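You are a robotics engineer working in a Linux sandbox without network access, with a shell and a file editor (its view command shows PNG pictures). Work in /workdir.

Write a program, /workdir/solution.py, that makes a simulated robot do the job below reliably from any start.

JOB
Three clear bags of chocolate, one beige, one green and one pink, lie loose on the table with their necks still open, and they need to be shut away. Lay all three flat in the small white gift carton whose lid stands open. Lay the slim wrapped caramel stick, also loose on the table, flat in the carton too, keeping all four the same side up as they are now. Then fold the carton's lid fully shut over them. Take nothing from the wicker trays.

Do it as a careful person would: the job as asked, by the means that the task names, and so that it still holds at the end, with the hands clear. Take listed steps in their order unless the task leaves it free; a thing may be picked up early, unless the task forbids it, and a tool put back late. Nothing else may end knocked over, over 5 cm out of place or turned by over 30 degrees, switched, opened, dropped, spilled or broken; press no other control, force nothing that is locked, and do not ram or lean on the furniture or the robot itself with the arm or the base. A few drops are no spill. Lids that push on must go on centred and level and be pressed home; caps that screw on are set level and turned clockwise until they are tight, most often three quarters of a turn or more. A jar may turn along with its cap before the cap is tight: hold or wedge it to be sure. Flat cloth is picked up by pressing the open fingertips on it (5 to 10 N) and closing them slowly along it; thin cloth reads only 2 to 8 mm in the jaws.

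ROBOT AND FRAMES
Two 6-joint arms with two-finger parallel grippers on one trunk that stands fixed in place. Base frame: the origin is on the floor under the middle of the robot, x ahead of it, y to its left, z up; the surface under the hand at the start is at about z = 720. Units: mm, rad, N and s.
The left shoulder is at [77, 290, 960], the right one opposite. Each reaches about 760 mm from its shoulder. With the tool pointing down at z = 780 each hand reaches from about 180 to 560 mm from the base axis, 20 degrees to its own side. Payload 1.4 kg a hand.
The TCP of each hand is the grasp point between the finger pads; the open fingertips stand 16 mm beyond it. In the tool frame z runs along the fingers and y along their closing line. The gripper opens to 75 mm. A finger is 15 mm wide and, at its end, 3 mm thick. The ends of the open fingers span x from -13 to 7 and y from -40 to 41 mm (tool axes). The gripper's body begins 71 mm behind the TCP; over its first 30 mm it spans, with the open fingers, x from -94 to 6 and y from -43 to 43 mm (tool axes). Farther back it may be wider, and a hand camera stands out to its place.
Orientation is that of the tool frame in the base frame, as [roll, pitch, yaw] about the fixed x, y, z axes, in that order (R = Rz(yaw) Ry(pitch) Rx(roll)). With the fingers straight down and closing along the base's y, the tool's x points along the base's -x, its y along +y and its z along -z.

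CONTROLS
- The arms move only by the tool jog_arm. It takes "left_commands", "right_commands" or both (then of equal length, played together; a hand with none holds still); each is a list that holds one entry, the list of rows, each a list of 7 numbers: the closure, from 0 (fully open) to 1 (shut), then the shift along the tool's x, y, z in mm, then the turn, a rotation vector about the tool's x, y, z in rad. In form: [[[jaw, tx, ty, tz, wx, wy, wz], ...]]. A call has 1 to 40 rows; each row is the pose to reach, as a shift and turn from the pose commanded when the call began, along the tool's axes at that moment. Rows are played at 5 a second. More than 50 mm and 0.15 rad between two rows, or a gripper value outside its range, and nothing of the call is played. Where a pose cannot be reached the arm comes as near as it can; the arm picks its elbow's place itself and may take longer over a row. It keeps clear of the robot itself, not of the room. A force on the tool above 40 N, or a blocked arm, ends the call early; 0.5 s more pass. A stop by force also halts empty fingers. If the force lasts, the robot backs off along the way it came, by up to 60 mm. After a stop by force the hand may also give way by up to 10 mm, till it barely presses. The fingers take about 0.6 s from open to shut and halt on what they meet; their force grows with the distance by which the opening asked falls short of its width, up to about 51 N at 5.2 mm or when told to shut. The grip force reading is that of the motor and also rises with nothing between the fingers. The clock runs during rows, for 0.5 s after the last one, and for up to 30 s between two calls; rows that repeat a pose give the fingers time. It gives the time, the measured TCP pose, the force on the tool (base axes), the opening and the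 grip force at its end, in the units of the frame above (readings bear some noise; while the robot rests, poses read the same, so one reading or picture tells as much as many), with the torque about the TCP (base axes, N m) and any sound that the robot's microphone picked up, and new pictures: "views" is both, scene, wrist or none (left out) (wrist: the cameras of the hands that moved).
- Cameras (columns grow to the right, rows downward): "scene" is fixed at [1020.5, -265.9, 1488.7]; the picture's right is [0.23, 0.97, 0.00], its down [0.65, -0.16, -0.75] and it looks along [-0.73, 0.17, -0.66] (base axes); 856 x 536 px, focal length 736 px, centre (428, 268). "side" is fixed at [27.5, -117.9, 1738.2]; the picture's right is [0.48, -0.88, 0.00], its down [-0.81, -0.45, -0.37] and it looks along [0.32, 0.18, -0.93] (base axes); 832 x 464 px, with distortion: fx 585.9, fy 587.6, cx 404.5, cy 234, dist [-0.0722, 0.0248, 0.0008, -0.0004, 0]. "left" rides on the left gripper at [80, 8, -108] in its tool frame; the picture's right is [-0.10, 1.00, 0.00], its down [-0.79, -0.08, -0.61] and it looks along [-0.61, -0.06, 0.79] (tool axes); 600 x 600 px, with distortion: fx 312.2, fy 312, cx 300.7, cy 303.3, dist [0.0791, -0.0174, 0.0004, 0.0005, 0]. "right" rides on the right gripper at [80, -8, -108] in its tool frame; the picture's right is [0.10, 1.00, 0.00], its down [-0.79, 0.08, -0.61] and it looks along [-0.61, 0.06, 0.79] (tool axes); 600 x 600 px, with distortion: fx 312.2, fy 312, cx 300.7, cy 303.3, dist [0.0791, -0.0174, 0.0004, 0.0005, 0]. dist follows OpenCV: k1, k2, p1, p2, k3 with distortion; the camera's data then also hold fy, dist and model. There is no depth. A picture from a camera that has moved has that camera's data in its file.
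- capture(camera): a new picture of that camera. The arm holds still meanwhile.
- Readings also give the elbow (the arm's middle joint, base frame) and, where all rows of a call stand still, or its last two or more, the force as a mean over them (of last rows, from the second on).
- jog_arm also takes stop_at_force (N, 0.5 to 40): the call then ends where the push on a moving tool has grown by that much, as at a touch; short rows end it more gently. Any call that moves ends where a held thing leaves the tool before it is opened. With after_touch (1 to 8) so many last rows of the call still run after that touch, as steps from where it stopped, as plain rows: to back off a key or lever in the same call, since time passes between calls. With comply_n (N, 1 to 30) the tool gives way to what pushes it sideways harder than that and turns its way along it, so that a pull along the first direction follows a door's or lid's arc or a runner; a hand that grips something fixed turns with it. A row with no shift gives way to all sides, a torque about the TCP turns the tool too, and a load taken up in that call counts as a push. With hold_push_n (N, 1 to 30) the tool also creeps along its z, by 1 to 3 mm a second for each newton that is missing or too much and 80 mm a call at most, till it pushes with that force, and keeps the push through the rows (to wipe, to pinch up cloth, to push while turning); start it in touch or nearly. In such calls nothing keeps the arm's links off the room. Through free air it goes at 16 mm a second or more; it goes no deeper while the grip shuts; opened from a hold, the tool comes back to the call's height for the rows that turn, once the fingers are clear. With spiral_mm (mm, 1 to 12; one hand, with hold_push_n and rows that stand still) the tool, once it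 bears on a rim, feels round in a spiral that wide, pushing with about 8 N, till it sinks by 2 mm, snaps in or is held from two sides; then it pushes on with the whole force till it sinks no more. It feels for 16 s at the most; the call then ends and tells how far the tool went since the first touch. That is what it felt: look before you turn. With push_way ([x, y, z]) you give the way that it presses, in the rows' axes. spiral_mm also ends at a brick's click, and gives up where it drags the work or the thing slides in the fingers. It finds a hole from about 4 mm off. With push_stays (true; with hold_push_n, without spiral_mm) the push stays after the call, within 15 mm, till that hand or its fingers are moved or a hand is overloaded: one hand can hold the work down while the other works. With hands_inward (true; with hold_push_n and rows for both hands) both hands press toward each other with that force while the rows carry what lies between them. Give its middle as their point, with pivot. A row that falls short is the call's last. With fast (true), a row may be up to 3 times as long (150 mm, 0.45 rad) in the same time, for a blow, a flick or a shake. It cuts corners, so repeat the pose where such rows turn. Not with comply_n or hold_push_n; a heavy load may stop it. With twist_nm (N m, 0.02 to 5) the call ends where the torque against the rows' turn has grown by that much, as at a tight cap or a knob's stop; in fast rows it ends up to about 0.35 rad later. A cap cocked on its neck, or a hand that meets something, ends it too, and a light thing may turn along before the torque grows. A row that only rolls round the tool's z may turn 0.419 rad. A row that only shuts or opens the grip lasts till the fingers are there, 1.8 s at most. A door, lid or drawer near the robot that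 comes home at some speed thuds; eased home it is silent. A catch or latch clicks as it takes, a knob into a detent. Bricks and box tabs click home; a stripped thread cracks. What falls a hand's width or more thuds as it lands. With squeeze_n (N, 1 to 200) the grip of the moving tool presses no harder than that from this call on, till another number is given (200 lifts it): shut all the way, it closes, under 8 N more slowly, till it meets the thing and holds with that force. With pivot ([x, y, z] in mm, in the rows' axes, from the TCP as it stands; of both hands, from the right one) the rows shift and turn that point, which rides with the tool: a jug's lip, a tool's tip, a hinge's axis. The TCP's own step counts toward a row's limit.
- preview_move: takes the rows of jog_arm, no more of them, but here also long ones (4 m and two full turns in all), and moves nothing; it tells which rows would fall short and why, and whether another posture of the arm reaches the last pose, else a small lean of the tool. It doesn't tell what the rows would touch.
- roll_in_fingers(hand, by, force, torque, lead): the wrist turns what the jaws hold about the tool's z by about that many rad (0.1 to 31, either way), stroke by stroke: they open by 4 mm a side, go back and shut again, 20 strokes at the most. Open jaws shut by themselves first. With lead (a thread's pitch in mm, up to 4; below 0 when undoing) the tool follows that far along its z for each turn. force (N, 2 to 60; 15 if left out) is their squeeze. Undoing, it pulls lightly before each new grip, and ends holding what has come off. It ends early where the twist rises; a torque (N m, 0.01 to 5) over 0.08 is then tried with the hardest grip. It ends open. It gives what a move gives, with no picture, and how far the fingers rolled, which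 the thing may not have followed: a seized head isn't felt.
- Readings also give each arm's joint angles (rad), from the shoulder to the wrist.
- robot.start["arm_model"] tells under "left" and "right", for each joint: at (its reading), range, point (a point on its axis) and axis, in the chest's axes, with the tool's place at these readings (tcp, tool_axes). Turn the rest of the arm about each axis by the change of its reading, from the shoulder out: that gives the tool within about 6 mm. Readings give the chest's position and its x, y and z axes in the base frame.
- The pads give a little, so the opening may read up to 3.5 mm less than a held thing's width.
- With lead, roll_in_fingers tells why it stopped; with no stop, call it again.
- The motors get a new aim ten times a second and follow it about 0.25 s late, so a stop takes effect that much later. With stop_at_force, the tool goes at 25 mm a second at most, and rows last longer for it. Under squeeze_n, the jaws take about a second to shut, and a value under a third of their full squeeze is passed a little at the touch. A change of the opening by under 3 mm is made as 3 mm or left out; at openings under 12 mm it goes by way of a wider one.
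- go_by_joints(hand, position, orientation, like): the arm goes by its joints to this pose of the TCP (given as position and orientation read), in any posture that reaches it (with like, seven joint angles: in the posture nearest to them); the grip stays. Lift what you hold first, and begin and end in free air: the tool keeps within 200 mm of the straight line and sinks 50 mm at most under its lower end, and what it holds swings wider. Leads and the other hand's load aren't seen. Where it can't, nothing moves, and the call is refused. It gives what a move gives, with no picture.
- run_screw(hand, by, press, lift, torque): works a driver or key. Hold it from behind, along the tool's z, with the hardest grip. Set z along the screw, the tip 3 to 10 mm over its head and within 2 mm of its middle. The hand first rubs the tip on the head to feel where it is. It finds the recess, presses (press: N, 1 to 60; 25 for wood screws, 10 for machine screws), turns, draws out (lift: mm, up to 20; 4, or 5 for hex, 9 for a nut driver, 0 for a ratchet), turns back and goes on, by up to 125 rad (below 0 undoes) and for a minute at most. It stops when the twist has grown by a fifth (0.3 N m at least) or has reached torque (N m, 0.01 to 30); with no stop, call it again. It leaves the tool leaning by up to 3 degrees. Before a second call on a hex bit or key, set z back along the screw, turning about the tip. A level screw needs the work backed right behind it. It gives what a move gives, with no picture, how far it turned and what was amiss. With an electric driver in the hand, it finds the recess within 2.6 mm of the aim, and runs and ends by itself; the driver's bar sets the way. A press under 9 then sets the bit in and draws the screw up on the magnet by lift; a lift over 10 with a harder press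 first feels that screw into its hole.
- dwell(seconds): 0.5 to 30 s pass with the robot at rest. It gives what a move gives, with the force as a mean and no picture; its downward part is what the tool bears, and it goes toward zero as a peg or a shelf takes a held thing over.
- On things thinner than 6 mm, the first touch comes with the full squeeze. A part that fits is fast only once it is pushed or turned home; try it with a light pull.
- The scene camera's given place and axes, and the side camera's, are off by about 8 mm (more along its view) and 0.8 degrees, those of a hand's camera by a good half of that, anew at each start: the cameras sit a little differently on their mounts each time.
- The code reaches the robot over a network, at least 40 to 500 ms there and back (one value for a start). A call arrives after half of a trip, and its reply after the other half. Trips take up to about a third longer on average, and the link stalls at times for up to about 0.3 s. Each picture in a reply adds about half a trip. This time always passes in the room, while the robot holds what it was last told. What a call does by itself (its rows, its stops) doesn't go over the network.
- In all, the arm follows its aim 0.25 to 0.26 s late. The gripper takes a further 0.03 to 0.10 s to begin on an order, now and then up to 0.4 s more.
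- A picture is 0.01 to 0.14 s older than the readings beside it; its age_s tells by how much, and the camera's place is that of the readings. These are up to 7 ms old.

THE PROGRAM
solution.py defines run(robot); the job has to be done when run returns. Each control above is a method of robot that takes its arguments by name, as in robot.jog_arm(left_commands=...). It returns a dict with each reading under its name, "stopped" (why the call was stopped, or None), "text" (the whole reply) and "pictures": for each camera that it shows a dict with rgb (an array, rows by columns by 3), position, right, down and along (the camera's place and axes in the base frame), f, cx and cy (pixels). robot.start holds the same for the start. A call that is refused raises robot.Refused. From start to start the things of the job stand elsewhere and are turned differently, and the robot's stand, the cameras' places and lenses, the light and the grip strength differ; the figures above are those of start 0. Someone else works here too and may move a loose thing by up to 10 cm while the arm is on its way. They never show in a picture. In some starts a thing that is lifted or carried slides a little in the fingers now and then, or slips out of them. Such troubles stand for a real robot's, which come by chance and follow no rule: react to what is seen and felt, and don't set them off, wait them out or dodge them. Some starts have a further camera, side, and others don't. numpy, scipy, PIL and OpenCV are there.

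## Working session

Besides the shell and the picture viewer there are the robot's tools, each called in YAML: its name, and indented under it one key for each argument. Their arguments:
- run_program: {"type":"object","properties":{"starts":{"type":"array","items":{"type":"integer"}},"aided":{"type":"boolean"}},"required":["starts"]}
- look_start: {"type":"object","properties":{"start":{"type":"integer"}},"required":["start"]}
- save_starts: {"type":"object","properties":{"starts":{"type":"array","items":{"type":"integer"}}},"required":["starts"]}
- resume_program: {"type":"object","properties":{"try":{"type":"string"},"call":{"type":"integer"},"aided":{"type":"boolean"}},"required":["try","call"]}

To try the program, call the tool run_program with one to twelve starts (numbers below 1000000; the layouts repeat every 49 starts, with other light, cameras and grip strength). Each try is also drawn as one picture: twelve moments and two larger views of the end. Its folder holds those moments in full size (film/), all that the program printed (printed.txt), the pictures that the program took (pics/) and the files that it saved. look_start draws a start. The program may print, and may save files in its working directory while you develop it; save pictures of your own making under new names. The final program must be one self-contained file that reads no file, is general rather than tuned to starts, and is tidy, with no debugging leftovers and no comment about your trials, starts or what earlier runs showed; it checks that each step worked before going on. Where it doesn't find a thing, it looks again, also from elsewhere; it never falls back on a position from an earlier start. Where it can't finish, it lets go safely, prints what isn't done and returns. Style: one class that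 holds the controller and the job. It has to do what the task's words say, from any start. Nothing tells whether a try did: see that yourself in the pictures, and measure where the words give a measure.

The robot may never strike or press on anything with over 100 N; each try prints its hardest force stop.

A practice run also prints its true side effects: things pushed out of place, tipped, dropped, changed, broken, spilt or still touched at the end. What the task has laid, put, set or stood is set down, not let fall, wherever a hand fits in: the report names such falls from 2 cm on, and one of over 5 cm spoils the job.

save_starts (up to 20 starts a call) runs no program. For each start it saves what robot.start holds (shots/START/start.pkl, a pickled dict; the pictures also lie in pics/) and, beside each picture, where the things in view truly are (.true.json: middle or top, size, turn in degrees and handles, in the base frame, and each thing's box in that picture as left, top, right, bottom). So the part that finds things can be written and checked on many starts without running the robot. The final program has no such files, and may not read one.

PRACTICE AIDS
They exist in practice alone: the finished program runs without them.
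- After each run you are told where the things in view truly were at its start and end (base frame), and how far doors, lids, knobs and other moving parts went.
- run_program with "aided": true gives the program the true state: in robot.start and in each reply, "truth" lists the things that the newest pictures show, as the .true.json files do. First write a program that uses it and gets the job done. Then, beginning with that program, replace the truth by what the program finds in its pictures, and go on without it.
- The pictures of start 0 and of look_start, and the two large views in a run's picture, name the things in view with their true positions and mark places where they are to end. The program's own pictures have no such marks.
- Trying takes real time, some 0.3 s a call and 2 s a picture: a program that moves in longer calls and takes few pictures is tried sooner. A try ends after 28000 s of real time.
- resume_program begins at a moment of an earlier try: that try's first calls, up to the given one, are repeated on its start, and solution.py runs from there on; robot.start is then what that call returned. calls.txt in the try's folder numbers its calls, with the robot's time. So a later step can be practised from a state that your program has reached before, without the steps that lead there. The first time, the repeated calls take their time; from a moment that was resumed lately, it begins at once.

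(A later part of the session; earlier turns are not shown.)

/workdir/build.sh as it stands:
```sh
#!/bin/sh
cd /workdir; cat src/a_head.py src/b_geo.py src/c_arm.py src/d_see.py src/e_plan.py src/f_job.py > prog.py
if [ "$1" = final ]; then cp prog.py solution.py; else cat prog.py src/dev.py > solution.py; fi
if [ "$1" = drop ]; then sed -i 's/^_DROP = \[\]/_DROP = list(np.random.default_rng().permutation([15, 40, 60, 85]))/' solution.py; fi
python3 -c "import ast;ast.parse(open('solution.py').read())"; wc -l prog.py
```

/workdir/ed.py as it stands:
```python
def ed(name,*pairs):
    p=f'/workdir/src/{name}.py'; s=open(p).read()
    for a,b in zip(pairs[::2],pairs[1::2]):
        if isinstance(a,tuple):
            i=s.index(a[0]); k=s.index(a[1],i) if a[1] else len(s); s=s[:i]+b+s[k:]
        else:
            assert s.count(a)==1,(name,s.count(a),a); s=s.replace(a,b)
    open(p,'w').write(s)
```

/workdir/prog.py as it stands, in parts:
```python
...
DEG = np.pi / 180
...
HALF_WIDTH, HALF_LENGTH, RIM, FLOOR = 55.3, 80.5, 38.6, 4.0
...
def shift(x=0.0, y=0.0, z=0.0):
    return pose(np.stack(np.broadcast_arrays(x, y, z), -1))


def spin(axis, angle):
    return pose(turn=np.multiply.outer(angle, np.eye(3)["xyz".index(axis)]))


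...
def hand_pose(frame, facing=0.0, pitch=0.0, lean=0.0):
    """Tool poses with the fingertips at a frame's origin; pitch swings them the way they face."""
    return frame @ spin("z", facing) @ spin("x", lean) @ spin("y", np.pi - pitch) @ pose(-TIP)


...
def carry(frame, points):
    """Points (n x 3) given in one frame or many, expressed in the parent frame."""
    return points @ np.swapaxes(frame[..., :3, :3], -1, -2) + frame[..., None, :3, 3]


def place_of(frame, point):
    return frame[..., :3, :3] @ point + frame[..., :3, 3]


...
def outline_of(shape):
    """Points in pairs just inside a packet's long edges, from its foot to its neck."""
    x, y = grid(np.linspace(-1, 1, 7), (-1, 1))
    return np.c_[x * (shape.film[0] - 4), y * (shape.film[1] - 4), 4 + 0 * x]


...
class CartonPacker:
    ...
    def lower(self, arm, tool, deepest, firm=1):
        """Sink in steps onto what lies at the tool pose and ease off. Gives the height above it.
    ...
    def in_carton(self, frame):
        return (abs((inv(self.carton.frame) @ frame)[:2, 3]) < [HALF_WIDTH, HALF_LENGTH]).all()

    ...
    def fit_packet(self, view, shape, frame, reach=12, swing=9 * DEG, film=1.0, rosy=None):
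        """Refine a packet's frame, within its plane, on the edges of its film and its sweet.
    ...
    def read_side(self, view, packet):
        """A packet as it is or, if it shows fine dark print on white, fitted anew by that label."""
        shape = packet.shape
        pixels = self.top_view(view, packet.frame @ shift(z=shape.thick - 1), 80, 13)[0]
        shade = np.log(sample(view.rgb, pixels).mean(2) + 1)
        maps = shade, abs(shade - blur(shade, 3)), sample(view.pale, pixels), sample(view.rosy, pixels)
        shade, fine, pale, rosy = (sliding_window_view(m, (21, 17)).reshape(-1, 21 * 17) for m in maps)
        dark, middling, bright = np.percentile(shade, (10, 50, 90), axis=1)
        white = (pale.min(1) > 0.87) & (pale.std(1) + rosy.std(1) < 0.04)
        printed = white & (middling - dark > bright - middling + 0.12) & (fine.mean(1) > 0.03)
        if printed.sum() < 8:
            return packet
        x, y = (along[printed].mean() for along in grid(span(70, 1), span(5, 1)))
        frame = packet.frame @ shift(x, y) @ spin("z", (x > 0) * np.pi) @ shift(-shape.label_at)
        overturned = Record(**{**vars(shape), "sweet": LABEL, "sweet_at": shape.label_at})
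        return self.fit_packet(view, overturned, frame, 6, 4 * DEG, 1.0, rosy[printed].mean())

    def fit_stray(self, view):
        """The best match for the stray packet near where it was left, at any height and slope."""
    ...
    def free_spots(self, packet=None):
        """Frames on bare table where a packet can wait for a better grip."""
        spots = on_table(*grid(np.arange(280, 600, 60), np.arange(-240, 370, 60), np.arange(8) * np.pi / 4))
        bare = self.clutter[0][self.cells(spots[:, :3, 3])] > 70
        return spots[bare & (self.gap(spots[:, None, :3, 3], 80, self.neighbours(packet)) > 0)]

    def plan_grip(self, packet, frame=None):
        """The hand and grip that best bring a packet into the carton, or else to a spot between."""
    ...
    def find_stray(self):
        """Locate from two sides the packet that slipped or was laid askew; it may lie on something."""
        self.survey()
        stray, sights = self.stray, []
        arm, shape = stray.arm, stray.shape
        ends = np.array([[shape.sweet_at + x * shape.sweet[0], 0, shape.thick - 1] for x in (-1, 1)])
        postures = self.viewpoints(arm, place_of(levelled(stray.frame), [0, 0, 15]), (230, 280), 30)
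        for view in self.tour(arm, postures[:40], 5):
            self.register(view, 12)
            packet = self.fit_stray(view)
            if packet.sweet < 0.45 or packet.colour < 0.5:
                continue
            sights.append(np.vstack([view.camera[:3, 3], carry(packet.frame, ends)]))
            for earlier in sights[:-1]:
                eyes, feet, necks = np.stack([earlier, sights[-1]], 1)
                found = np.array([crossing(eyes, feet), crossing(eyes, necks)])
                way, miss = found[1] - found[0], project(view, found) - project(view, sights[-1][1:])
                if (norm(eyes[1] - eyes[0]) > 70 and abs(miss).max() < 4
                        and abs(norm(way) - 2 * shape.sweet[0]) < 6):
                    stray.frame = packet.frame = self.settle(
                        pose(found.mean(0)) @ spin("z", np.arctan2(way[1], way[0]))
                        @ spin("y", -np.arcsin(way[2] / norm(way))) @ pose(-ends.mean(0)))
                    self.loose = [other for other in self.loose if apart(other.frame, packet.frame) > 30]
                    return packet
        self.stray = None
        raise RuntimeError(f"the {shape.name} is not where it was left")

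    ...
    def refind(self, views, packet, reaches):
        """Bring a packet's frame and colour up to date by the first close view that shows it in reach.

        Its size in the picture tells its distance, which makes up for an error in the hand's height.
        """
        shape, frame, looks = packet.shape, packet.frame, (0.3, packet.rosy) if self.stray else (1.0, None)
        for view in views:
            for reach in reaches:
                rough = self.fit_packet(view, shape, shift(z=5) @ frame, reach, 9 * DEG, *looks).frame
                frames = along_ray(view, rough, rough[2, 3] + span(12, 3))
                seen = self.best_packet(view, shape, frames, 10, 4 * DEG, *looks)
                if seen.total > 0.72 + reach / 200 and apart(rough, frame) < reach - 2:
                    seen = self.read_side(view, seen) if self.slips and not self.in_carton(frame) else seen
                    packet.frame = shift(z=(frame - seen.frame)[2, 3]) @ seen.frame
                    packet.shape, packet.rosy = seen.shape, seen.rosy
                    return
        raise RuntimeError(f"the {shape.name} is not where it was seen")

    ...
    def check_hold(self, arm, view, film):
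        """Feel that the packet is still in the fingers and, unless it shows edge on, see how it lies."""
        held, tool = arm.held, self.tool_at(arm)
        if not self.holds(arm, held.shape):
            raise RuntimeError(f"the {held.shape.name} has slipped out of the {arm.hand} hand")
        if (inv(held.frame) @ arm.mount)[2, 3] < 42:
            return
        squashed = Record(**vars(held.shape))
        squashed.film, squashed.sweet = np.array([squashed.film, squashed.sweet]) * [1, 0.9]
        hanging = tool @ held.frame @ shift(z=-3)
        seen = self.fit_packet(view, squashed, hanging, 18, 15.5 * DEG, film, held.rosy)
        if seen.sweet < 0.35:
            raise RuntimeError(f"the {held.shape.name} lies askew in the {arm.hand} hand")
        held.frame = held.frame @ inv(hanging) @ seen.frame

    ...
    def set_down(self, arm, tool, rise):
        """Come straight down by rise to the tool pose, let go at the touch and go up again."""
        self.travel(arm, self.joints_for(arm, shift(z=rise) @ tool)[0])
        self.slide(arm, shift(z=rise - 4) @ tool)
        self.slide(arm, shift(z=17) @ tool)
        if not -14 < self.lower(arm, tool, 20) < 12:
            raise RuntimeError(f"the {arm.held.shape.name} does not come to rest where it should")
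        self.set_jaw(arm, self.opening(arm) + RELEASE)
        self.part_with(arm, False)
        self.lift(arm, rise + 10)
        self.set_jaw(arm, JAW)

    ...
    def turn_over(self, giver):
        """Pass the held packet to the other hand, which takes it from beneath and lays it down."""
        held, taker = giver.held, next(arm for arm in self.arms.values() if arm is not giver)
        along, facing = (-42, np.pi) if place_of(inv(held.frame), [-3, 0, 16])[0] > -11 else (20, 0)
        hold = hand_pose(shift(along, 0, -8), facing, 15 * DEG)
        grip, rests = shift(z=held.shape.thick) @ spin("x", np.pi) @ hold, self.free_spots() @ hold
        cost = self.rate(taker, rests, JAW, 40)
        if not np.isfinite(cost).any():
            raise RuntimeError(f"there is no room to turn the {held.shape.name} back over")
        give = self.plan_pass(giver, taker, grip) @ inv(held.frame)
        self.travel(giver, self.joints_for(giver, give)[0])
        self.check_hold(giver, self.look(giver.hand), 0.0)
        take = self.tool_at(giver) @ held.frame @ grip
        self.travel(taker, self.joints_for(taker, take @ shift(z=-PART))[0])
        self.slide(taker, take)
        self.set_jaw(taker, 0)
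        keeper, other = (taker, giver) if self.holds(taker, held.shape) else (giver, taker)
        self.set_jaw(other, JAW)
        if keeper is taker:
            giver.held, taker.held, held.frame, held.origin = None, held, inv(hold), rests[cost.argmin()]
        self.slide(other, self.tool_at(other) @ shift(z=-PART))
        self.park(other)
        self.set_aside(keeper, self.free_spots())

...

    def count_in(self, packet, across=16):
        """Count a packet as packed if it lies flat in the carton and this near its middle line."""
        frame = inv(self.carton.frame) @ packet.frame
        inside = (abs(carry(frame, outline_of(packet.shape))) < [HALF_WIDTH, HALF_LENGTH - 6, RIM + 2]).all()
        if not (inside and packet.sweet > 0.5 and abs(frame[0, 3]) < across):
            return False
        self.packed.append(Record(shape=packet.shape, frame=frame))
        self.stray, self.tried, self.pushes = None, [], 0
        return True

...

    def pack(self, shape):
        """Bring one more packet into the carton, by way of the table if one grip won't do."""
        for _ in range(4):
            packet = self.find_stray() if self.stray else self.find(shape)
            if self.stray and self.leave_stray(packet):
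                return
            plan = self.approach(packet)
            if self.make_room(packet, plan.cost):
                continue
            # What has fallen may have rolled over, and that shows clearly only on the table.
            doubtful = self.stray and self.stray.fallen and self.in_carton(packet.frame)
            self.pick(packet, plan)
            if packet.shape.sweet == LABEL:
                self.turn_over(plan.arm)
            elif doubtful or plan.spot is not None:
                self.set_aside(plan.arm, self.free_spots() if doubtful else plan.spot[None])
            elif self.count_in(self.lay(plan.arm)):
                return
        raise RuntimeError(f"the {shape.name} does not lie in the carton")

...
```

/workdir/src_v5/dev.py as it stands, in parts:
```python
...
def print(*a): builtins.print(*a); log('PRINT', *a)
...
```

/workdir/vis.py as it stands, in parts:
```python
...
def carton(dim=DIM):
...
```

```bash
cd /workdir && cat > e2.py <<'E'
from ed import ed
ed('f_job',
'''        seen = self.fit_packet(view, squashed, hanging, 18, 15.5 * DEG, film, held.rosy)
''','''        near, far = (self.fit_packet(view, squashed, hanging, reach, 15.5 * DEG, film, held.rosy)
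                     for reach in (5, 18))
        # Where the film doesn't show, edges behind the packet can pass for the sweet's ends.
        seen = far if film or far.total > near.total + 0.1 else near
''',
("    def count_in(","    def pack("),
'''    def count_in(self, packet, across=16, room=10):
        """Count a packet as packed if it lies this near the carton's middle line and clear of its ends."""
        frame = inv(self.carton.frame) @ packet.frame
        inside = abs(carry(frame, outline_of(packet.shape))) < [HALF_WIDTH, HALF_LENGTH - room, RIM + 2]
        if not (inside.all() and packet.sweet > 0.5 and abs(frame[0, 3]) < across):
            return False
        self.packed.append(Record(shape=packet.shape, frame=frame))
        self.stray, self.tried, self.pushes = None, [], 0
        return True

    def leave_stray(self, packet):
        """Count a stray packet in, unless it fell or lies off the stack and the fingers get round it."""
        if not self.stray.fallen and self.count_in(packet):
            return True
        if self.plan_grip(packet).cost < 6 or not self.count_in(packet, HALF_WIDTH, 4):
            return False
        print(f"The {packet.shape.name} can't be laid anew and stays as it lies, perhaps not flat.")
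        return True

''',
'''        along, facing = (-42, np.pi) if place_of(inv(held.frame), [-3, 0, 16])[0] > -11 else (20, 0)
        hold = hand_pose(shift(along, 0, -8), facing, 15 * DEG)
''','''        taken = place_of(inv(held.frame), [-3, 0, 16])[0]
        along, facing = (taken - 29, np.pi) if taken > -13 else (taken + 29, 0)
        hold = hand_pose(shift(along, 0, -10), facing, 15 * DEG)
''',
"self.read_side(view, seen) if self.slips and not self.in_carton(frame) else seen","self.read_side(view, seen)",
"            packet = self.fit_stray(view)\n","            packet = self.read_side(view, self.fit_stray(view))\n",
"if not -14 < self.lower(arm, tool, 20) < 12:","if not -14 < self.lower(arm, tool, 20) < 12:")
ed('d_see',
'''        """A packet as it is or, if it shows fine dark print on white, fitted anew by that label."""
        shape = packet.shape
''','''        """A packet as it is or, if a fall on the table has brought its label up, fitted by that."""
        shape = packet.shape
        if not self.slips or self.in_carton(packet.frame):
            return packet
''')
E
python3 e2.py; grep -h "lower h" runs/035_start{5,9,13}/out.txt | awk '{print $3}' | tr '\n' ' '; grep -A40 "read_side p100" runs/035_start5/out.txt | cut -c1-140 | head -30
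```

```text
h0.7 h0.8 h-1.0 h8.1 h1.0 h-1.4 h-1.9 h-4.9 h-4.4 h-2.7 h-1.1 h0.1 h0.7 h0.2 h0.1 h0.1 h7.7 h1.6 h-0.1 h0.6 h1.4 h1.3 h9.6 h2.1 h1.5 h8.8 h0.9 h0.2 h0.5 h1.2 h-0.7 h8.2 h-0.2 h0.1 h7.5 h0.0 h7.7 [373] read_side p100 LABEL s0.75 moved[0.2 0.8 0. ]/0.0 ERR caramel [7.7 0.  9. ]/179.5 sz7 tilt180
[379] lower h0.1 d[ 0.6 -0.1] rot[-0.1  0.   0.1] F[-0.7, -0.7, 1.0]
[380] set_jaw w28.3
[382] fit_packet p101 pick o0.34 s0.53 r-0.02 c1.00 t1.38 moved[ 5.9 -1.3  0. ]/-3.0 ERR caramel [ 2.7  1.6 -2.3]/175.6 sz7 tilt180
[382] plan_pass [470.  60. 940.] n[0. 1. 0.]
[385] fit_packet p102 turn_over o0.02 s0.48 r-0.02 c1.00 t1.04 moved[1.3 4.3 0. ]/9.0 ERR caramel [ 5.8 -0.7  0.6]/89.1 sz7 tilt90
[389] set_jaw w29.1
[400] lower h7.7 d[-2.4 -0.5] rot[ 0.7  0.3 -0.4] F[-1.8, -0.5, 1.4]
[403] PRINT Setback: the caramel stick does not lie in the carton.
[410] track_carton [331.5 109.1 720. ]/-56.6 lid121.0 ERR [-0.9 -1.2  0. ]/-0.6
[410] note_packets p106 bag 2.32 [248. 399.] | car 2.10 [ 395. -177.] | bag 1.93 [286. -57.]
[410] plan_grip 1.2 left p30 s-10 l0 a5 w58 
[412] best_packet p107 refind o0.89 s0.59 r0.10 t1.42 ERR caramel [-6.  -0.3  6. ]/-1.5 sz7 tilt0
[412] read_side p107 plain s0.59 moved[ 0. -0.  0.]/0.0 ERR caramel [-6.  -0.3  6. ]/-1.5 sz7 tilt0
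[412] plan_grip 1.1 left p30 s0 l0 a5 w54 
[415] best_packet p108 refind o0.81 s0.71 r0.10 t1.37 ERR caramel [-5.9  0.7  6. ]/-1.5 sz7 tilt0
[415] read_side p108 plain s0.71 moved[-0.  0.  0.]/0.0 ERR caramel [-5.9  0.7  6. ]/-1.5 sz7 tilt0
[422] lower h1.6 d[ 0.9 -4.1] rot[ 0.4 -0.9 -0.1] F[1.6, -3.5, 0.5]
[423] set_jaw w28.4
[425] fit_packet p109 pick o0.39 s0.83 r0.10 c1.00 t1.76 moved[ 1. -0.  0.]/-0.0 ERR caramel [-0.3 -0.   0.9]/-0.5 sz7 tilt0
[427] fit_packet p110 lay o0.06 s0.90 r0.10 c0.95 t1.37 moved[-1. -0.  0.]/0.0 ERR caramel [-1.5  1.3 -1. ]/-0.8 sz7 tilt1
[427] fit_carton p110 left met52 share0.80 lid121.0 ERR [-1.8 -2.3  0.2]/-0.8
[436] lower h-0.1 d[1.6 1.2] rot[-0.1 -0.2 -0.2] F[0.7, -1.6, 1.8]
[441] fit_carton p111 left met90 share0.80 lid121.0 ERR [-1.3 -0.3  0.7]/-0.6
[441] fit_packet p111 lay o0.00 s0.87 r0.10 c0.94 t1.37 moved[-4.9  4.1  0. ]/-1.5 ERR caramel [-5.6  1.   0.5]/-0.2 sz7 tilt0
[441] count_in True [-3.2 -1.9 12.5]/88.6 carton ERR [-0.9 -2.8  0. ]/-0.8
[441] attempt pack True clock1148.4 real1781 cpu246 rss381
[446] track_carton [331.8 109.8 720. ]/-56.7 lid121.0 ERR [-0.5 -1.1  0. ]/-0.7
[446] note_packets p115 bag 2.33 [248. 399.] | bag 1.93 [286. -57.]
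[446] PRINT [([332.0, 113.0, 736.0], 0)]
```

```bash
cd /workdir && python3 - <<'E'
from ed import ed
ed('f_job','''        hold = hand_pose(shift(along, 0, -10), facing, 15 * DEG)
        grip, rests = shift(z=held.shape.thick) @ spin("x", np.pi) @ hold, self.free_spots() @ hold
''','''        hold = hand_pose(shift(along), facing, 15 * DEG)
        grip, rests = shift(z=held.shape.thick + 10) @ spin("x", np.pi) @ hold, self.free_spots() @ hold
''')
import glob,re
H=[]
for f in sorted(glob.glob('runs/0[23]*/out.txt')):
    h=None
    for l in open(f):
        m=re.search(r'lower h(-?[\d.]+)',l)
        if m: h=float(m[1])
        if 'count_in' in l and h is not None: H.append((h,f[5:-8],l.split()[2])); h=None
H.sort(); print(len(H),H[:4],H[-12:])
E
./build.sh
```

```text
153 [(-5.2, '020_start78', 'True'), (-3.8, '020_start77', 'True'), (-2.5, '021_start67', 'True'), (-2.2, '033_start1009', 'True')] [(4.5, '022_start126', 'True'), (4.8, '020_start77', 'True'), (4.9, '035_start26', 'True'), (5.0, '032_start1008', 'True'), (5.1, '031_start18', 'True'), (5.5, '021_start63', 'True'), (5.7, '022_start66', 'True'), (6.0, '031_start18', 'True'), (6.2, '022_start67', 'True'), (6.2, '027_start48', 'True'), (6.7, '020_start69', 'True'), (7.7, '035_start13', 'True')]
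1562 prog.py
```

```bash
cd /workdir && sed -i 's/if int(robot.start\[.left_position.\]\[0\] \* 10) % 2:/if 0:/' exp6.py && grep -n "if 0" exp6.py && ./build.sh && cat exp6.py >> solution.py; rm -rf runs/*/pics
```

```text
13:            if 0:
1562 prog.py
```

run_program:
  starts: [26,5,18,14]
  aided: true

```text
start 26: the program ran to its end; ended at 665 s after 277 calls; force stops 0; side effects: none; picture: runs/036_start26/film.png
truly, at the start (base frame, mm): filled almond bag middle [340.0, -132.0, 724.0], turned -158.0 degrees; gift carton top [504.0, 44.0, 722.0], turned -110.0 degrees; filled matcha bag middle [531.0, -279.0, 724.0], turned -87.0 degrees; filled strawberry bag middle [444.0, 279.0, 724.0], turned -14.0 degrees; spare caramel slim stick middle [647.0, 99.0, 723.0], turned -7.0 degrees; gift carton lid middle [475.0, -35.0, 810.0], turned to 120.1 degrees (shut 0.0, open 150.0); gift carton middle [504.0, 44.0, 739.0], turned -110.0 degrees; berry cake middle [430.0, -431.0, 760.0], turned -94.0 degrees; berry cake middle [460.0, -433.0, 759.0], turned -95.0 degrees; lemon cake middle [496.0, -432.0, 762.0], turned -95.0 degrees; cake menu card middle [393.0, -473.0, 757.0], turned -95.0 degrees; lemon cake middle [525.0, -433.0, 762.0], turned -95.0 degrees; pistachio cake middle [432.0, -487.0, 761.0], turned -95.0 degrees; lemon cake middle [555.0, -435.0, 764.0], turned -95.0 degrees; pistachio cake middle [462.0, -490.0, 761.0], turned -95.0 degrees
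truly, at the end (base frame, mm): filled almond bag middle [340.0, -132.0, 724.0], turned -158.0 degrees; gift carton top [504.0, 44.0, 722.0], turned -110.0 degrees; filled matcha bag middle [531.0, -279.0, 724.0], turned -87.0 degrees; filled strawberry bag middle [507.0, 43.0, 728.0], turned 69.0 degrees; spare caramel slim stick middle [508.0, 41.0, 736.0], turned -110.0 degrees; gift carton lid middle [476.0, -34.0, 810.0], turned to 119.1 degrees (shut 0.0, open 150.0); berry cake middle [430.0, -431.0, 760.0], turned -94.0 degrees; berry cake middle [460.0, -433.0, 759.0], turned -95.0 degrees; cake menu card middle [393.0, -473.0, 757.0], turned -95.0 degrees; lemon cake middle [496.0, -432.0, 762.0], turned -95.0 degrees; pistachio cake middle [432.0, -487.0, 761.0], turned -95.0 degrees; pistachio cake middle [462.0, -490.0, 761.0], turned -95.0 degrees; lemon cake middle [525.0, -433.0, 762.0], turned -95.0 degrees; white cake middle [494.0, -487.0, 762.0], turned -95.0 degrees; lemon cake middle [555.0, -435.0, 764.0], turned -95.0 degrees; white cake middle [526.0, -487.0, 764.0], turned -95.0 degrees
truly, parts that move: gift carton lid turns from 0 (shut) to 150 (open) degrees: 120.1 at the start, 118.9 to 120.2 on the way, 119.1 at the end
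Setback: there is no room to turn the caramel stick back over.
Setback: the caramel stick is not where it was left.
[([508.0, 41.0, 736.0], 0)]

start 5: the program ran to its end; ended at 562 s after 225 calls; force stops 0; side effects: none; picture: runs/036_start5/film.png
truly, at the start (base frame, mm): filled almond bag middle [284.0, -63.0, 724.0], turned -123.0 degrees; gift carton top [331.0, 106.0, 722.0], turned -54.0 degrees; filled matcha bag middle [447.0, -182.0, 724.0], turned 83.0 degrees; filled strawberry bag middle [251.0, 397.0, 724.0], turned -19.0 degrees; spare caramel slim stick middle [421.0, 337.0, 723.0], turned 46.0 degrees; gift carton lid middle [380.0, 38.0, 810.0], turned to 120.1 degrees (shut 0.0, open 150.0); gift carton middle [331.0, 106.0, 739.0], turned -54.0 degrees; blueberry name card middle [575.0, -195.0, 734.0], turned -89.0 degrees; sponge middle [522.0, 491.0, 736.0]; berry cake middle [320.0, -399.0, 760.0], turned -86.0 degrees; berry cake middle [350.0, -397.0, 759.0], turned -87.0 degrees; lemon cake middle [386.0, -391.0, 762.0], turned -86.0 degrees; blueberry chocolate bar middle [626.0, -195.0, 755.0], turned -93.0 degrees; lemon cake middle [415.0, -388.0, 762.0], turned -87.0 degrees
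truly, at the end (base frame, mm): filled almond bag middle [284.0, -63.0, 724.0], turned -123.0 degrees; gift carton top [331.0, 107.0, 722.0], turned -54.0 degrees; filled matcha bag middle [332.0, 107.0, 728.0], turned 126.0 degrees; filled strawberry bag middle [251.0, 397.0, 724.0], turned -19.0 degrees; spare caramel slim stick middle [326.0, 101.0, 736.0], turned 127.0 degrees; gift carton lid middle [380.0, 39.0, 810.0], turned to 120.4 degrees (shut 0.0, open 150.0); berry cake middle [320.0, -399.0, 760.0], turned -86.0 degrees; berry cake middle [350.0, -397.0, 759.0], turned -87.0 degrees; lemon cake middle [386.0, -391.0, 762.0], turned -86.0 degrees; lemon cake middle [415.0, -388.0, 762.0], turned -87.0 degrees; lemon cake middle [444.0, -385.0, 764.0], turned -86.0 degrees; pistachio cake middle [331.0, -455.0, 761.0], turned -87.0 degrees; cake menu card middle [289.0, -446.0, 757.0], turned -87.0 degrees; pistachio cake middle [360.0, -453.0, 761.0], turned -87.0 degrees; white cake middle [391.0, -445.0, 762.0], turned -87.0 degrees; white cake middle [423.0, -441.0, 764.0], turned -86.0 degrees
truly, parts that move: gift carton lid turns from 0 (shut) to 150 (open) degrees: 120.1 at the start, 120.1 to 120.4 on the way, 120.4 at the end; spray bottle trigger turns from 0 (shut) to 20 (open) degrees: -0 at the start, -0 to -0 on the way, -0 at the end
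[([326.0, 101.0, 736.0], 0)]

start 18: the program ran to its end; ended at 604 s after 238 calls; force stops 0; side effects: none; picture: runs/036_start18/film.png
truly, at the start (base frame, mm): filled almond bag middle [241.0, -142.0, 724.0], turned 88.0 degrees; gift carton top [322.0, -20.0, 722.0], turned -109.0 degrees; filled matcha bag middle [218.0, -238.0, 724.0], turned -66.0 degrees; filled strawberry bag middle [267.0, 191.0, 724.0], turned -42.0 degrees; spare caramel slim stick middle [422.0, 85.0, 723.0], turned -90.0 degrees; gift carton lid middle [295.0, -100.0, 810.0], turned to 120.1 degrees (shut 0.0, open 150.0); gift carton middle [322.0, -20.0, 739.0], turned -109.0 degrees; blueberry name card middle [557.0, -332.0, 734.0], turned -96.0 degrees; lemon cake middle [343.0, -501.0, 762.0], turned -94.0 degrees; lemon cake middle [372.0, -502.0, 762.0], turned -94.0 degrees; berry cake middle [306.0, -502.0, 759.0], turned -94.0 degrees; berry cake middle [277.0, -500.0, 760.0], turned -94.0 degrees; lemon cake middle [402.0, -504.0, 764.0], turned -94.0 degrees; caramel name card middle [551.0, -400.0, 734.0], turned -96.0 degrees; blueberry chocolate bar middle [607.0, -340.0, 755.0], turned -100.0 degrees; paper cup middle [599.0, -77.0, 759.0], turned -94.0 degrees
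truly, at the end (base frame, mm): filled almond bag middle [241.0, -142.0, 724.0], turned 88.0 degrees; gift carton top [322.0, -20.0, 722.0], turned -109.0 degrees; filled matcha bag middle [218.0, -238.0, 724.0], turned -66.0 degrees; filled strawberry bag middle [319.0, -22.0, 728.0], turned -108.0 degrees; spare caramel slim stick middle [310.0, -20.0, 736.0], turned 72.0 degrees; gift carton lid middle [295.0, -100.0, 810.0], turned to 120.3 degrees (shut 0.0, open 150.0); lemon cake middle [343.0, -501.0, 762.0], turned -94.0 degrees; lemon cake middle [372.0, -502.0, 762.0], turned -94.0 degrees; berry cake middle [306.0, -502.0, 759.0], turned -94.0 degrees; berry cake middle [277.0, -500.0, 760.0], turned -94.0 degrees; lemon cake middle [402.0, -504.0, 764.0], turned -94.0 degrees; white cake middle [341.0, -556.0, 762.0], turned -94.0 degrees; white cake middle [373.0, -556.0, 764.0], turned -94.0 degrees; blueberry name card middle [557.0, -332.0, 734.0], turned -96.0 degrees; pistachio cake middle [309.0, -559.0, 761.0], turned -95.0 degrees; white cake middle [404.0, -558.0, 768.0], turned -94.0 degrees
truly, parts that move: gift carton lid turns from 0 (shut) to 150 (open) degrees: 120.1 at the start, 120.1 to 120.3 on the way, 120.3 at the end; spray bottle trigger turns from 0 (shut) to 20 (open) degrees: -0 at the start, -0 to -0 on the way, -0 at the end
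[([310.0, -20.0, 736.0], 0)]

start 14: the program ran to its end; ended at 660 s after 241 calls; force stops 0; side effects: none; picture: runs/036_start14/film.png
truly, at the start (base frame, mm): filled almond bag middle [348.0, -98.0, 724.0], turned -92.0 degrees; gift carton top [307.0, 45.0, 722.0], turned 178.0 degrees; filled matcha bag middle [300.0, -295.0, 724.0], turned 34.0 degrees; filled strawberry bag middle [284.0, 209.0, 724.0], turned -5.0 degrees; spare caramel slim stick middle [545.0, 90.0, 723.0], turned -94.0 degrees; gift carton lid middle [223.0, 47.0, 810.0], turned to 120.1 degrees (shut 0.0, open 150.0); gift carton middle [307.0, 45.0, 739.0], turned 178.0 degrees; blueberry name card middle [615.0, -283.0, 734.0], turned -92.0 degrees; berry cake middle [350.0, -475.0, 760.0], turned -89.0 degrees; berry cake middle [380.0, -474.0, 759.0], turned -90.0 degrees; lemon cake middle [416.0, -470.0, 762.0], turned -89.0 degrees; lemon cake middle [445.0, -468.0, 762.0], turned -90.0 degrees
truly, at the end (base frame, mm): filled almond bag middle [348.0, -98.0, 724.0], turned -92.0 degrees; gift carton top [302.0, 45.0, 722.0], turned 179.0 degrees; filled matcha bag middle [300.0, -295.0, 724.0], turned 34.0 degrees; filled strawberry bag middle [304.0, 45.0, 728.0], turned 177.0 degrees; spare caramel slim stick middle [303.0, 50.0, 736.0], turned -1.0 degrees; gift carton lid middle [218.0, 47.0, 810.0], turned to 120.4 degrees (shut 0.0, open 150.0); berry cake middle [350.0, -475.0, 760.0], turned -89.0 degrees; berry cake middle [380.0, -474.0, 759.0], turned -90.0 degrees; lemon cake middle [416.0, -470.0, 762.0], turned -89.0 degrees; lemon cake middle [445.0, -468.0, 762.0], turned -90.0 degrees; lemon cake middle [475.0, -467.0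, 764.0], turned -89.0 degrees; cake menu card middle [317.0, -520.0, 757.0], turned -90.0 degrees; pistachio cake middle [358.0, -531.0, 761.0], turned -89.0 degrees; pistachio cake middle [387.0, -530.0, 761.0], turned -90.0 degrees; white cake middle [418.0, -524.0, 762.0], turned -89.0 degrees; white cake middle [450.0, -522.0, 764.0], turned -89.0 degrees
truly, parts that move: gift carton lid turns from 0 (shut) to 150 (open) degrees: 120.1 at the start, 120.1 to 120.4 on the way, 120.4 at the end; spray bottle trigger turns from 0 (shut) to 20 (open) degrees: -0 at the start, -0 to -0 on the way, -0 at the end
Setback: the caramel stick is not where it was left.
[([303.0, 50.0, 736.0], 0)]
```

```bash
cd /workdir && rm -rf runs/*/pics; mkdir -p src_v6 && cp src/* src_v6/ && ./build.sh final && awk 'length>110{print FILENAME": "FNR": "length}' solution.py; python3 -m pyflakes solution.py 2>&1 | head; python3 - <<'E'
import re,ast
s=open('solution.py').read(); t=ast.parse(s)
names=[n.name for n in ast.walk(t) if isinstance(n,ast.FunctionDef)]+[x.id for n in t.body if isinstance(n,ast.Assign) for x in ast.walk(n.targets[0]) if isinstance(x,ast.Name)]
print([n for n in names if len(re.findall(r'\b'+n+r'\b',s))<2])
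E
grep -n "open(\|pickle\|truth" solution.py; md5sum solution.py
```

```text
1562 prog.py
python3.13: No module named pyflakes
['__init__']
e2b7898cad0d8ce7db2e5eb3cf9114a8  solution.py
```

run_program:
  starts: [2001,2008,2015,2022,2029,2036]

```text
start 2001: the program ran to its end; ended at 631 s after 220 calls; force stops 0; side effects: none; picture: runs/037_start2001/film.png
truly, at the start (base frame, mm): filled almond bag middle [312.0, -84.0, 724.0], turned 66.0 degrees; gift carton top [286.0, 64.0, 722.0], turned 67.0 degrees; filled matcha bag middle [260.0, -212.0, 724.0], turned 20.0 degrees; filled strawberry bag middle [444.0, 132.0, 724.0], turned 154.0 degrees; spare caramel slim stick middle [580.0, 105.0, 723.0], turned 45.0 degrees; gift carton lid middle [318.0, 142.0, 810.0], turned to 120.1 degrees (shut 0.0, open 150.0); gift carton middle [286.0, 64.0, 739.0], turned 67.0 degrees
truly, at the end (base frame, mm): filled almond bag middle [290.0, 61.0, 737.0], turned -112.0 degrees; gift carton top [286.0, 64.0, 722.0], turned 67.0 degrees; filled matcha bag middle [282.0, 64.0, 728.0], turned 67.0 degrees; filled strawberry bag middle [289.0, 63.0, 745.0], turned 67.0 degrees; spare caramel slim stick middle [285.0, 64.0, 753.0], turned 50.0 degrees; gift carton lid middle [284.0, 61.0, 759.0], turned to -0.0 degrees (shut 0.0, open 150.0); lemon cake middle [352.0, -465.0, 762.0], turned -96.0 degrees; berry cake middle [316.0, -465.0, 759.0], turned -97.0 degrees; berry cake middle [286.0, -462.0, 760.0], turned -96.0 degrees; lemon cake middle [381.0, -467.0, 762.0], turned -97.0 degrees; lemon cake middle [411.0, -470.0, 764.0], turned -96.0 degrees; white cake middle [348.0, -519.0, 762.0], turned -97.0 degrees; pistachio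 cake middle [316.0, -522.0, 761.0], turned -97.0 degrees; white cake middle [380.0, -521.0, 764.0], turned -96.0 degrees; cake menu card middle [248.0, -503.0, 757.0], turned -97.0 degrees; pistachio cake middle [287.0, -518.0, 761.0], turned -97.0 degrees
truly, parts that move: gift carton lid turns from 0 (shut) to 150 (open) degrees: 120.1 at the start, -0 to 120.6 on the way, -0 at the end; spray bottle trigger turns from 0 (shut) to 20 (open) degrees: -0 at the start, -0 to -0 on the way, -0 at the end
The job is done.

start 2008: the program ran to its end; ended at 573 s after 232 calls; force stops 0; side effects: none; picture: runs/037_start2008/film.png
truly, at the start (base frame, mm): filled almond bag middle [270.0, -167.0, 724.0], turned -80.0 degrees; gift carton top [491.0, 39.0, 722.0], turned 76.0 degrees; filled matcha bag middle [376.0, -255.0, 724.0], turned -83.0 degrees; filled strawberry bag middle [331.0, 291.0, 724.0], turned 70.0 degrees; spare caramel slim stick middle [453.0, 268.0, 723.0], turned -160.0 degrees; gift carton lid middle [511.0, 120.0, 810.0], turned to 120.1 degrees (shut 0.0, open 150.0); cake menu card middle [321.0, -425.0, 757.0], turned -84.0 degrees; pistachio cake middle [363.0, -431.0, 761.0], turned -84.0 degrees; berry cake middle [349.0, -376.0, 760.0], turned -83.0 degrees; pistachio cake middle [392.0, -428.0, 761.0], turned -84.0 degrees; tart menu card middle [332.0, -523.0, 749.0], turned -84.0 degrees; berry cake middle [379.0, -373.0, 759.0], turned -84.0 degrees; milk tart middle [373.0, -537.0, 760.0], turned -85.0 degrees; dark cake middle [407.0, -480.0, 757.0], turned -83.0 degrees; white cake middle [423.0, -419.0, 762.0], turned -84.0 degrees; lemon cake middle [415.0, -365.0, 762.0], turned -83.0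 degrees
truly, at the end (base frame, mm): filled almond bag middle [501.0, 36.0, 737.0], turned 77.0 degrees; gift carton top [492.0, 36.0, 722.0], turned 76.0 degrees; filled matcha bag middle [496.0, 40.0, 745.0], turned -101.0 degrees; filled strawberry bag middle [504.0, 32.0, 728.0], turned 76.0 degrees; spare caramel slim stick middle [507.0, 36.0, 753.0], turned -103.0 degrees; gift carton lid middle [491.0, 33.0, 759.0], turned to -0.0 degrees (shut 0.0, open 150.0); berry cake middle [349.0, -376.0, 760.0], turned -83.0 degrees; berry cake middle [379.0, -373.0, 759.0], turned -84.0 degrees; lemon cake middle [415.0, -365.0, 762.0], turned -83.0 degrees; lemon cake middle [443.0, -360.0, 762.0], turned -84.0 degrees; cake menu card middle [321.0, -425.0, 757.0], turned -84.0 degrees; pistachio cake middle [363.0, -431.0, 761.0], turned -84.0 degrees; pistachio cake middle [392.0, -428.0, 761.0], turned -84.0 degrees; white cake middle [423.0, -419.0, 762.0], turned -84.0 degrees; lemon cake middle [473.0, -356.0, 764.0], turned -84.0 degrees; white cake middle [454.0, -413.0, 764.0], turned -84.0 degrees
truly, parts that move: gift carton lid turns from 0 (shut) to 150 (open) degrees: 120.1 at the start, -0 to 120.7 on the way, -0 at the end; spray bottle trigger turns from 0 (shut) to 20 (open) degrees: -0 at the start, -0 to -0 on the way, -0 at the end
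The job is done.

start 2015: the program ran to its end; ended at 504 s after 196 calls; force stops 0; side effects: none; picture: runs/037_start2015/film.png
truly, at the start (base frame, mm): filled almond bag middle [551.0, -67.0, 724.0], turned 109.0 degrees; gift carton top [465.0, 82.0, 722.0], turned 153.0 degrees; filled matcha bag middle [578.0, -297.0, 724.0], turned -80.0 degrees; filled strawberry bag middle [303.0, 232.0, 724.0], turned -39.0 degrees; spare caramel slim stick middle [440.0, 321.0, 723.0], turned -40.0 degrees; gift carton lid middle [390.0, 119.0, 810.0], turned to 120.1 degrees (shut 0.0, open 150.0); gift carton middle [465.0, 82.0, 739.0], turned 153.0 degrees; sponge middle [424.0, 445.0, 736.0]; spray bottle trigger middle [513.0, 538.0, 945.0], turned to -0.0 degrees (shut 0.0, open 20.0); spray bottle middle [549.0, 544.0, 855.0], turned 8.0 degrees
truly, at the end (base frame, mm): filled almond bag middle [470.0, 86.0, 745.0], turned 153.0 degrees; gift carton top [464.0, 82.0, 722.0], turned 153.0 degrees; filled matcha bag middle [468.0, 84.0, 737.0], turned -27.0 degrees; filled strawberry bag middle [465.0, 80.0, 728.0], turned -27.0 degrees; spare caramel slim stick middle [469.0, 81.0, 753.0], turned -27.0 degrees; gift carton lid middle [467.0, 80.0, 759.0], turned to -0.0 degrees (shut 0.0, open 150.0); spray bottle trigger middle [513.0, 538.0, 945.0], turned to -0.0 degrees (shut 0.0, open 20.0); sponge middle [424.0, 445.0, 736.0]; gift carton middle [464.0, 82.0, 739.0], turned 153.0 degrees; spray bottle middle [549.0, 544.0, 855.0], turned 8.0 degrees
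truly, parts that move: gift carton lid turns from 0 (shut) to 150 (open) degrees: 120.1 at the start, -0 to 120.7 on the way, -0 at the end; spray bottle trigger turns from 0 (shut) to 20 (open) degrees: -0 at the start, -0 to -0 on the way, -0 at the end
The job is done.

start 2022: the program ran to its end; ended at 502 s after 202 calls; force stops 0; side effects: none; picture: runs/037_start2022/film.png
truly, at the start (base frame, mm): filled almond bag middle [513.0, -108.0, 724.0], turned 171.0 degrees; gift carton top [314.0, -12.0, 722.0], turned -127.0 degrees; filled matcha bag middle [288.0, -216.0, 724.0], turned 171.0 degrees; filled strawberry bag middle [281.0, 195.0, 724.0], turned 178.0 degrees; spare caramel slim stick middle [413.0, 144.0, 723.0], turned 95.0 degrees; gift carton lid middle [263.0, -79.0, 810.0], turned to 120.1 degrees (shut 0.0, open 150.0); gift carton middle [314.0, -12.0, 739.0], turned -127.0 degrees; cake menu card middle [399.0, -488.0, 757.0], turned -85.0 degrees; berry cake middle [428.0, -440.0, 760.0], turned -84.0 degrees; pistachio cake middle [441.0, -496.0, 761.0], turned -85.0 degrees; berry cake middle [458.0, -437.0, 759.0], turned -85.0 degrees; tart menu card middle [409.0, -586.0, 749.0], turned -85.0 degrees; pistachio cake middle [471.0, -492.0, 761.0], turned -85.0 degrees; milk tart middle [450.0, -601.0, 760.0], turned -85.0 degrees; lemon cake middle [494.0, -430.0, 762.0], turned -84.0 degrees; white cake middle [501.0, -484.0, 762.0], turned -85.0 degrees
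truly, at the end (base frame, mm): filled almond bag middle [316.0, -7.0, 745.0], turned -126.0 degrees; gift carton top [314.0, -12.0, 722.0], turned -127.0 degrees; filled matcha bag middle [314.0, -7.0, 737.0], turned -125.0 degrees; filled strawberry bag middle [312.0, -14.0, 728.0], turned -127.0 degrees; spare caramel slim stick middle [311.0, -8.0, 753.0], turned 52.0 degrees; gift carton lid middle [316.0, -9.0, 759.0], turned to -0.0 degrees (shut 0.0, open 150.0); berry cake middle [428.0, -440.0, 760.0], turned -84.0 degrees; berry cake middle [458.0, -437.0, 759.0], turned -85.0 degrees; cake menu card middle [399.0, -488.0, 757.0], turned -85.0 degrees; lemon cake middle [494.0, -430.0, 762.0], turned -84.0 degrees; pistachio cake middle [441.0, -496.0, 761.0], turned -85.0 degrees; lemon cake middle [523.0, -425.0, 762.0], turned -85.0 degrees; pistachio cake middle [471.0, -492.0, 761.0], turned -85.0 degrees; white cake middle [501.0, -484.0, 762.0], turned -85.0 degrees; lemon cake middle [552.0, -422.0, 764.0], turned -84.0 degrees; white cake middle [533.0, -478.0, 764.0], turned -84.0 degrees
truly, parts that move: gift carton lid turns from 0 (shut) to 150 (open) degrees: 120.1 at the start, -0 to 120.6 on the way, -0 at the end; spray bottle trigger turns from 0 (shut) to 20 (open) degrees: -0 at the start, -0 to -0 on the way, -0 at the end
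The job is done.

start 2029: the program ran to its end; ended at 516 s after 207 calls; force stops 0; side effects: none; picture: runs/037_start2029/film.png
truly, at the start (base frame, mm): filled almond bag middle [200.0, -231.0, 724.0], turned 52.0 degrees; gift carton top [389.0, 30.0, 722.0], turned -81.0 degrees; filled matcha bag middle [394.0, -252.0, 724.0], turned -118.0 degrees; filled strawberry bag middle [259.0, 206.0, 724.0], turned -121.0 degrees; spare caramel slim stick middle [574.0, 305.0, 723.0], turned -177.0 degrees; gift carton lid middle [402.0, -53.0, 810.0], turned to 120.1 degrees (shut 0.0, open 150.0); gift carton middle [389.0, 30.0, 739.0], turned -81.0 degrees; blueberry name card middle [543.0, -216.0, 734.0], turned -89.0 degrees; blueberry chocolate bar middle [594.0, -217.0, 755.0], turned -93.0 degrees; caramel name card middle [545.0, -284.0, 734.0], turned -89.0 degrees; lemon cake middle [352.0, -411.0, 762.0], turned -87.0 degrees; lemon cake middle [381.0, -408.0, 762.0], turned -87.0 degrees; lemon cake middle [411.0, -406.0, 764.0], turned -87.0 degrees; berry cake middle [316.0, -417.0, 759.0], turned -87.0 degrees; blueberry chocolate bar middle [615.0, -221.0, 756.0], turned -93.0 degrees; berry cake middle [287.0, -419.0, 760.0], turned -86.0 degrees
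truly, at the end (base frame, mm): filled almond bag middle [393.0, 35.0, 745.0], turned 99.0 degrees; gift carton top [389.0, 30.0, 722.0], turned -81.0 degrees; filled matcha bag middle [393.0, 31.0, 728.0], turned -80.0 degrees; filled strawberry bag middle [388.0, 29.0, 737.0], turned -81.0 degrees; spare caramel slim stick middle [389.0, 30.0, 753.0], turned -81.0 degrees; gift carton lid middle [389.0, 33.0, 759.0], turned to -0.0 degrees (shut 0.0, open 150.0); lemon cake middle [352.0, -411.0, 762.0], turned -87.0 degrees; lemon cake middle [381.0, -408.0, 762.0], turned -87.0 degrees; berry cake middle [316.0, -417.0, 759.0], turned -87.0 degrees; lemon cake middle [411.0, -406.0, 764.0], turned -87.0 degrees; berry cake middle [287.0, -419.0, 760.0], turned -86.0 degrees; white cake middle [357.0, -466.0, 762.0], turned -87.0 degrees; white cake middle [389.0, -462.0, 764.0], turned -87.0 degrees; pistachio cake middle [326.0, -473.0, 761.0], turned -87.0 degrees; white cake middle [420.0, -459.0, 768.0], turned -87.0 degrees; pistachio cake middle [297.0, -475.0, 761.0], turned -87.0 degrees
truly, parts that move: gift carton lid turns from 0 (shut) to 150 (open) degrees: 120.1 at the start, -0 to 120.6 on the way, -0 at the end; spray bottle trigger turns from 0 (shut) to 20 (open) degrees: -0 at the start, -0 to -0 on the way, -0 at the end
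The job is done.

start 2036: the program ran to its end; ended at 641 s after 219 calls; force stops 0; side effects: none; picture: runs/037_start2036/film.png
truly, at the start (base frame, mm): filled almond bag middle [199.0, -59.0, 724.0], turned 72.0 degrees; gift carton top [430.0, 62.0, 722.0], turned 177.0 degrees; filled matcha bag middle [333.0, -265.0, 724.0], turned 156.0 degrees; filled strawberry bag middle [339.0, 339.0, 724.0], turned -134.0 degrees; spare caramel slim stick middle [498.0, 234.0, 723.0], turned -11.0 degrees; gift carton lid middle [346.0, 65.0, 810.0], turned to 120.1 degrees (shut 0.0, open 150.0); gift carton middle [430.0, 62.0, 739.0], turned 177.0 degrees; blueberry name card middle [549.0, -262.0, 734.0], turned -98.0 degrees; lemon cake middle [331.0, -427.0, 762.0], turned -95.0 degrees; berry cake middle [295.0, -427.0, 759.0], turned -96.0 degrees; berry cake middle [265.0, -425.0, 760.0], turned -95.0 degrees; lemon cake middle [360.0, -428.0, 762.0], turned -96.0 degrees; lemon cake middle [390.0, -430.0, 764.0], turned -95.0 degrees; blueberry chocolate bar middle [599.0, -270.0, 755.0], turned -102.0 degrees; caramel name card middle [541.0, -330.0, 734.0], turned -97.0 degrees; blueberry chocolate bar middle [619.0, -277.0, 756.0], turned -102.0 degrees
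truly, at the end (base frame, mm): filled almond bag middle [427.0, 61.0, 745.0], turned -2.0 degrees; gift carton top [430.0, 61.0, 722.0], turned 177.0 degrees; filled matcha bag middle [427.0, 68.0, 737.0], turned 0.0 degrees; filled strawberry bag middle [429.0, 63.0, 728.0], turned 178.0 degrees; spare caramel slim stick middle [430.0, 57.0, 753.0], turned 178.0 degrees; gift carton lid middle [434.0, 61.0, 759.0], turned to -0.0 degrees (shut 0.0, open 150.0); lemon cake middle [331.0, -427.0, 762.0], turned -95.0 degrees; lemon cake middle [360.0, -428.0, 762.0], turned -96.0 degrees; berry cake middle [295.0, -427.0, 759.0], turned -96.0 degrees; lemon cake middle [390.0, -430.0, 764.0], turned -95.0 degrees; berry cake middle [265.0, -425.0, 760.0], turned -95.0 degrees; white cake middle [328.0, -481.0, 762.0], turned -96.0 degrees; white cake middle [360.0, -482.0, 764.0], turned -95.0 degrees; white cake middle [391.0, -484.0, 768.0], turned -95.0 degrees; pistachio cake middle [296.0, -484.0, 761.0], turned -96.0 degrees; pistachio cake middle [267.0, -481.0, 761.0], turned -96.0 degrees
truly, parts that move: gift carton lid turns from 0 (shut) to 150 (open) degrees: 120.1 at the start, -0 to 120.7 on the way, -0 at the end; spray bottle trigger turns from 0 (shut) to 20 (open) degrees: -0 at the start, -0 to -0 on the way, -0 at the end
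The job is done.
```

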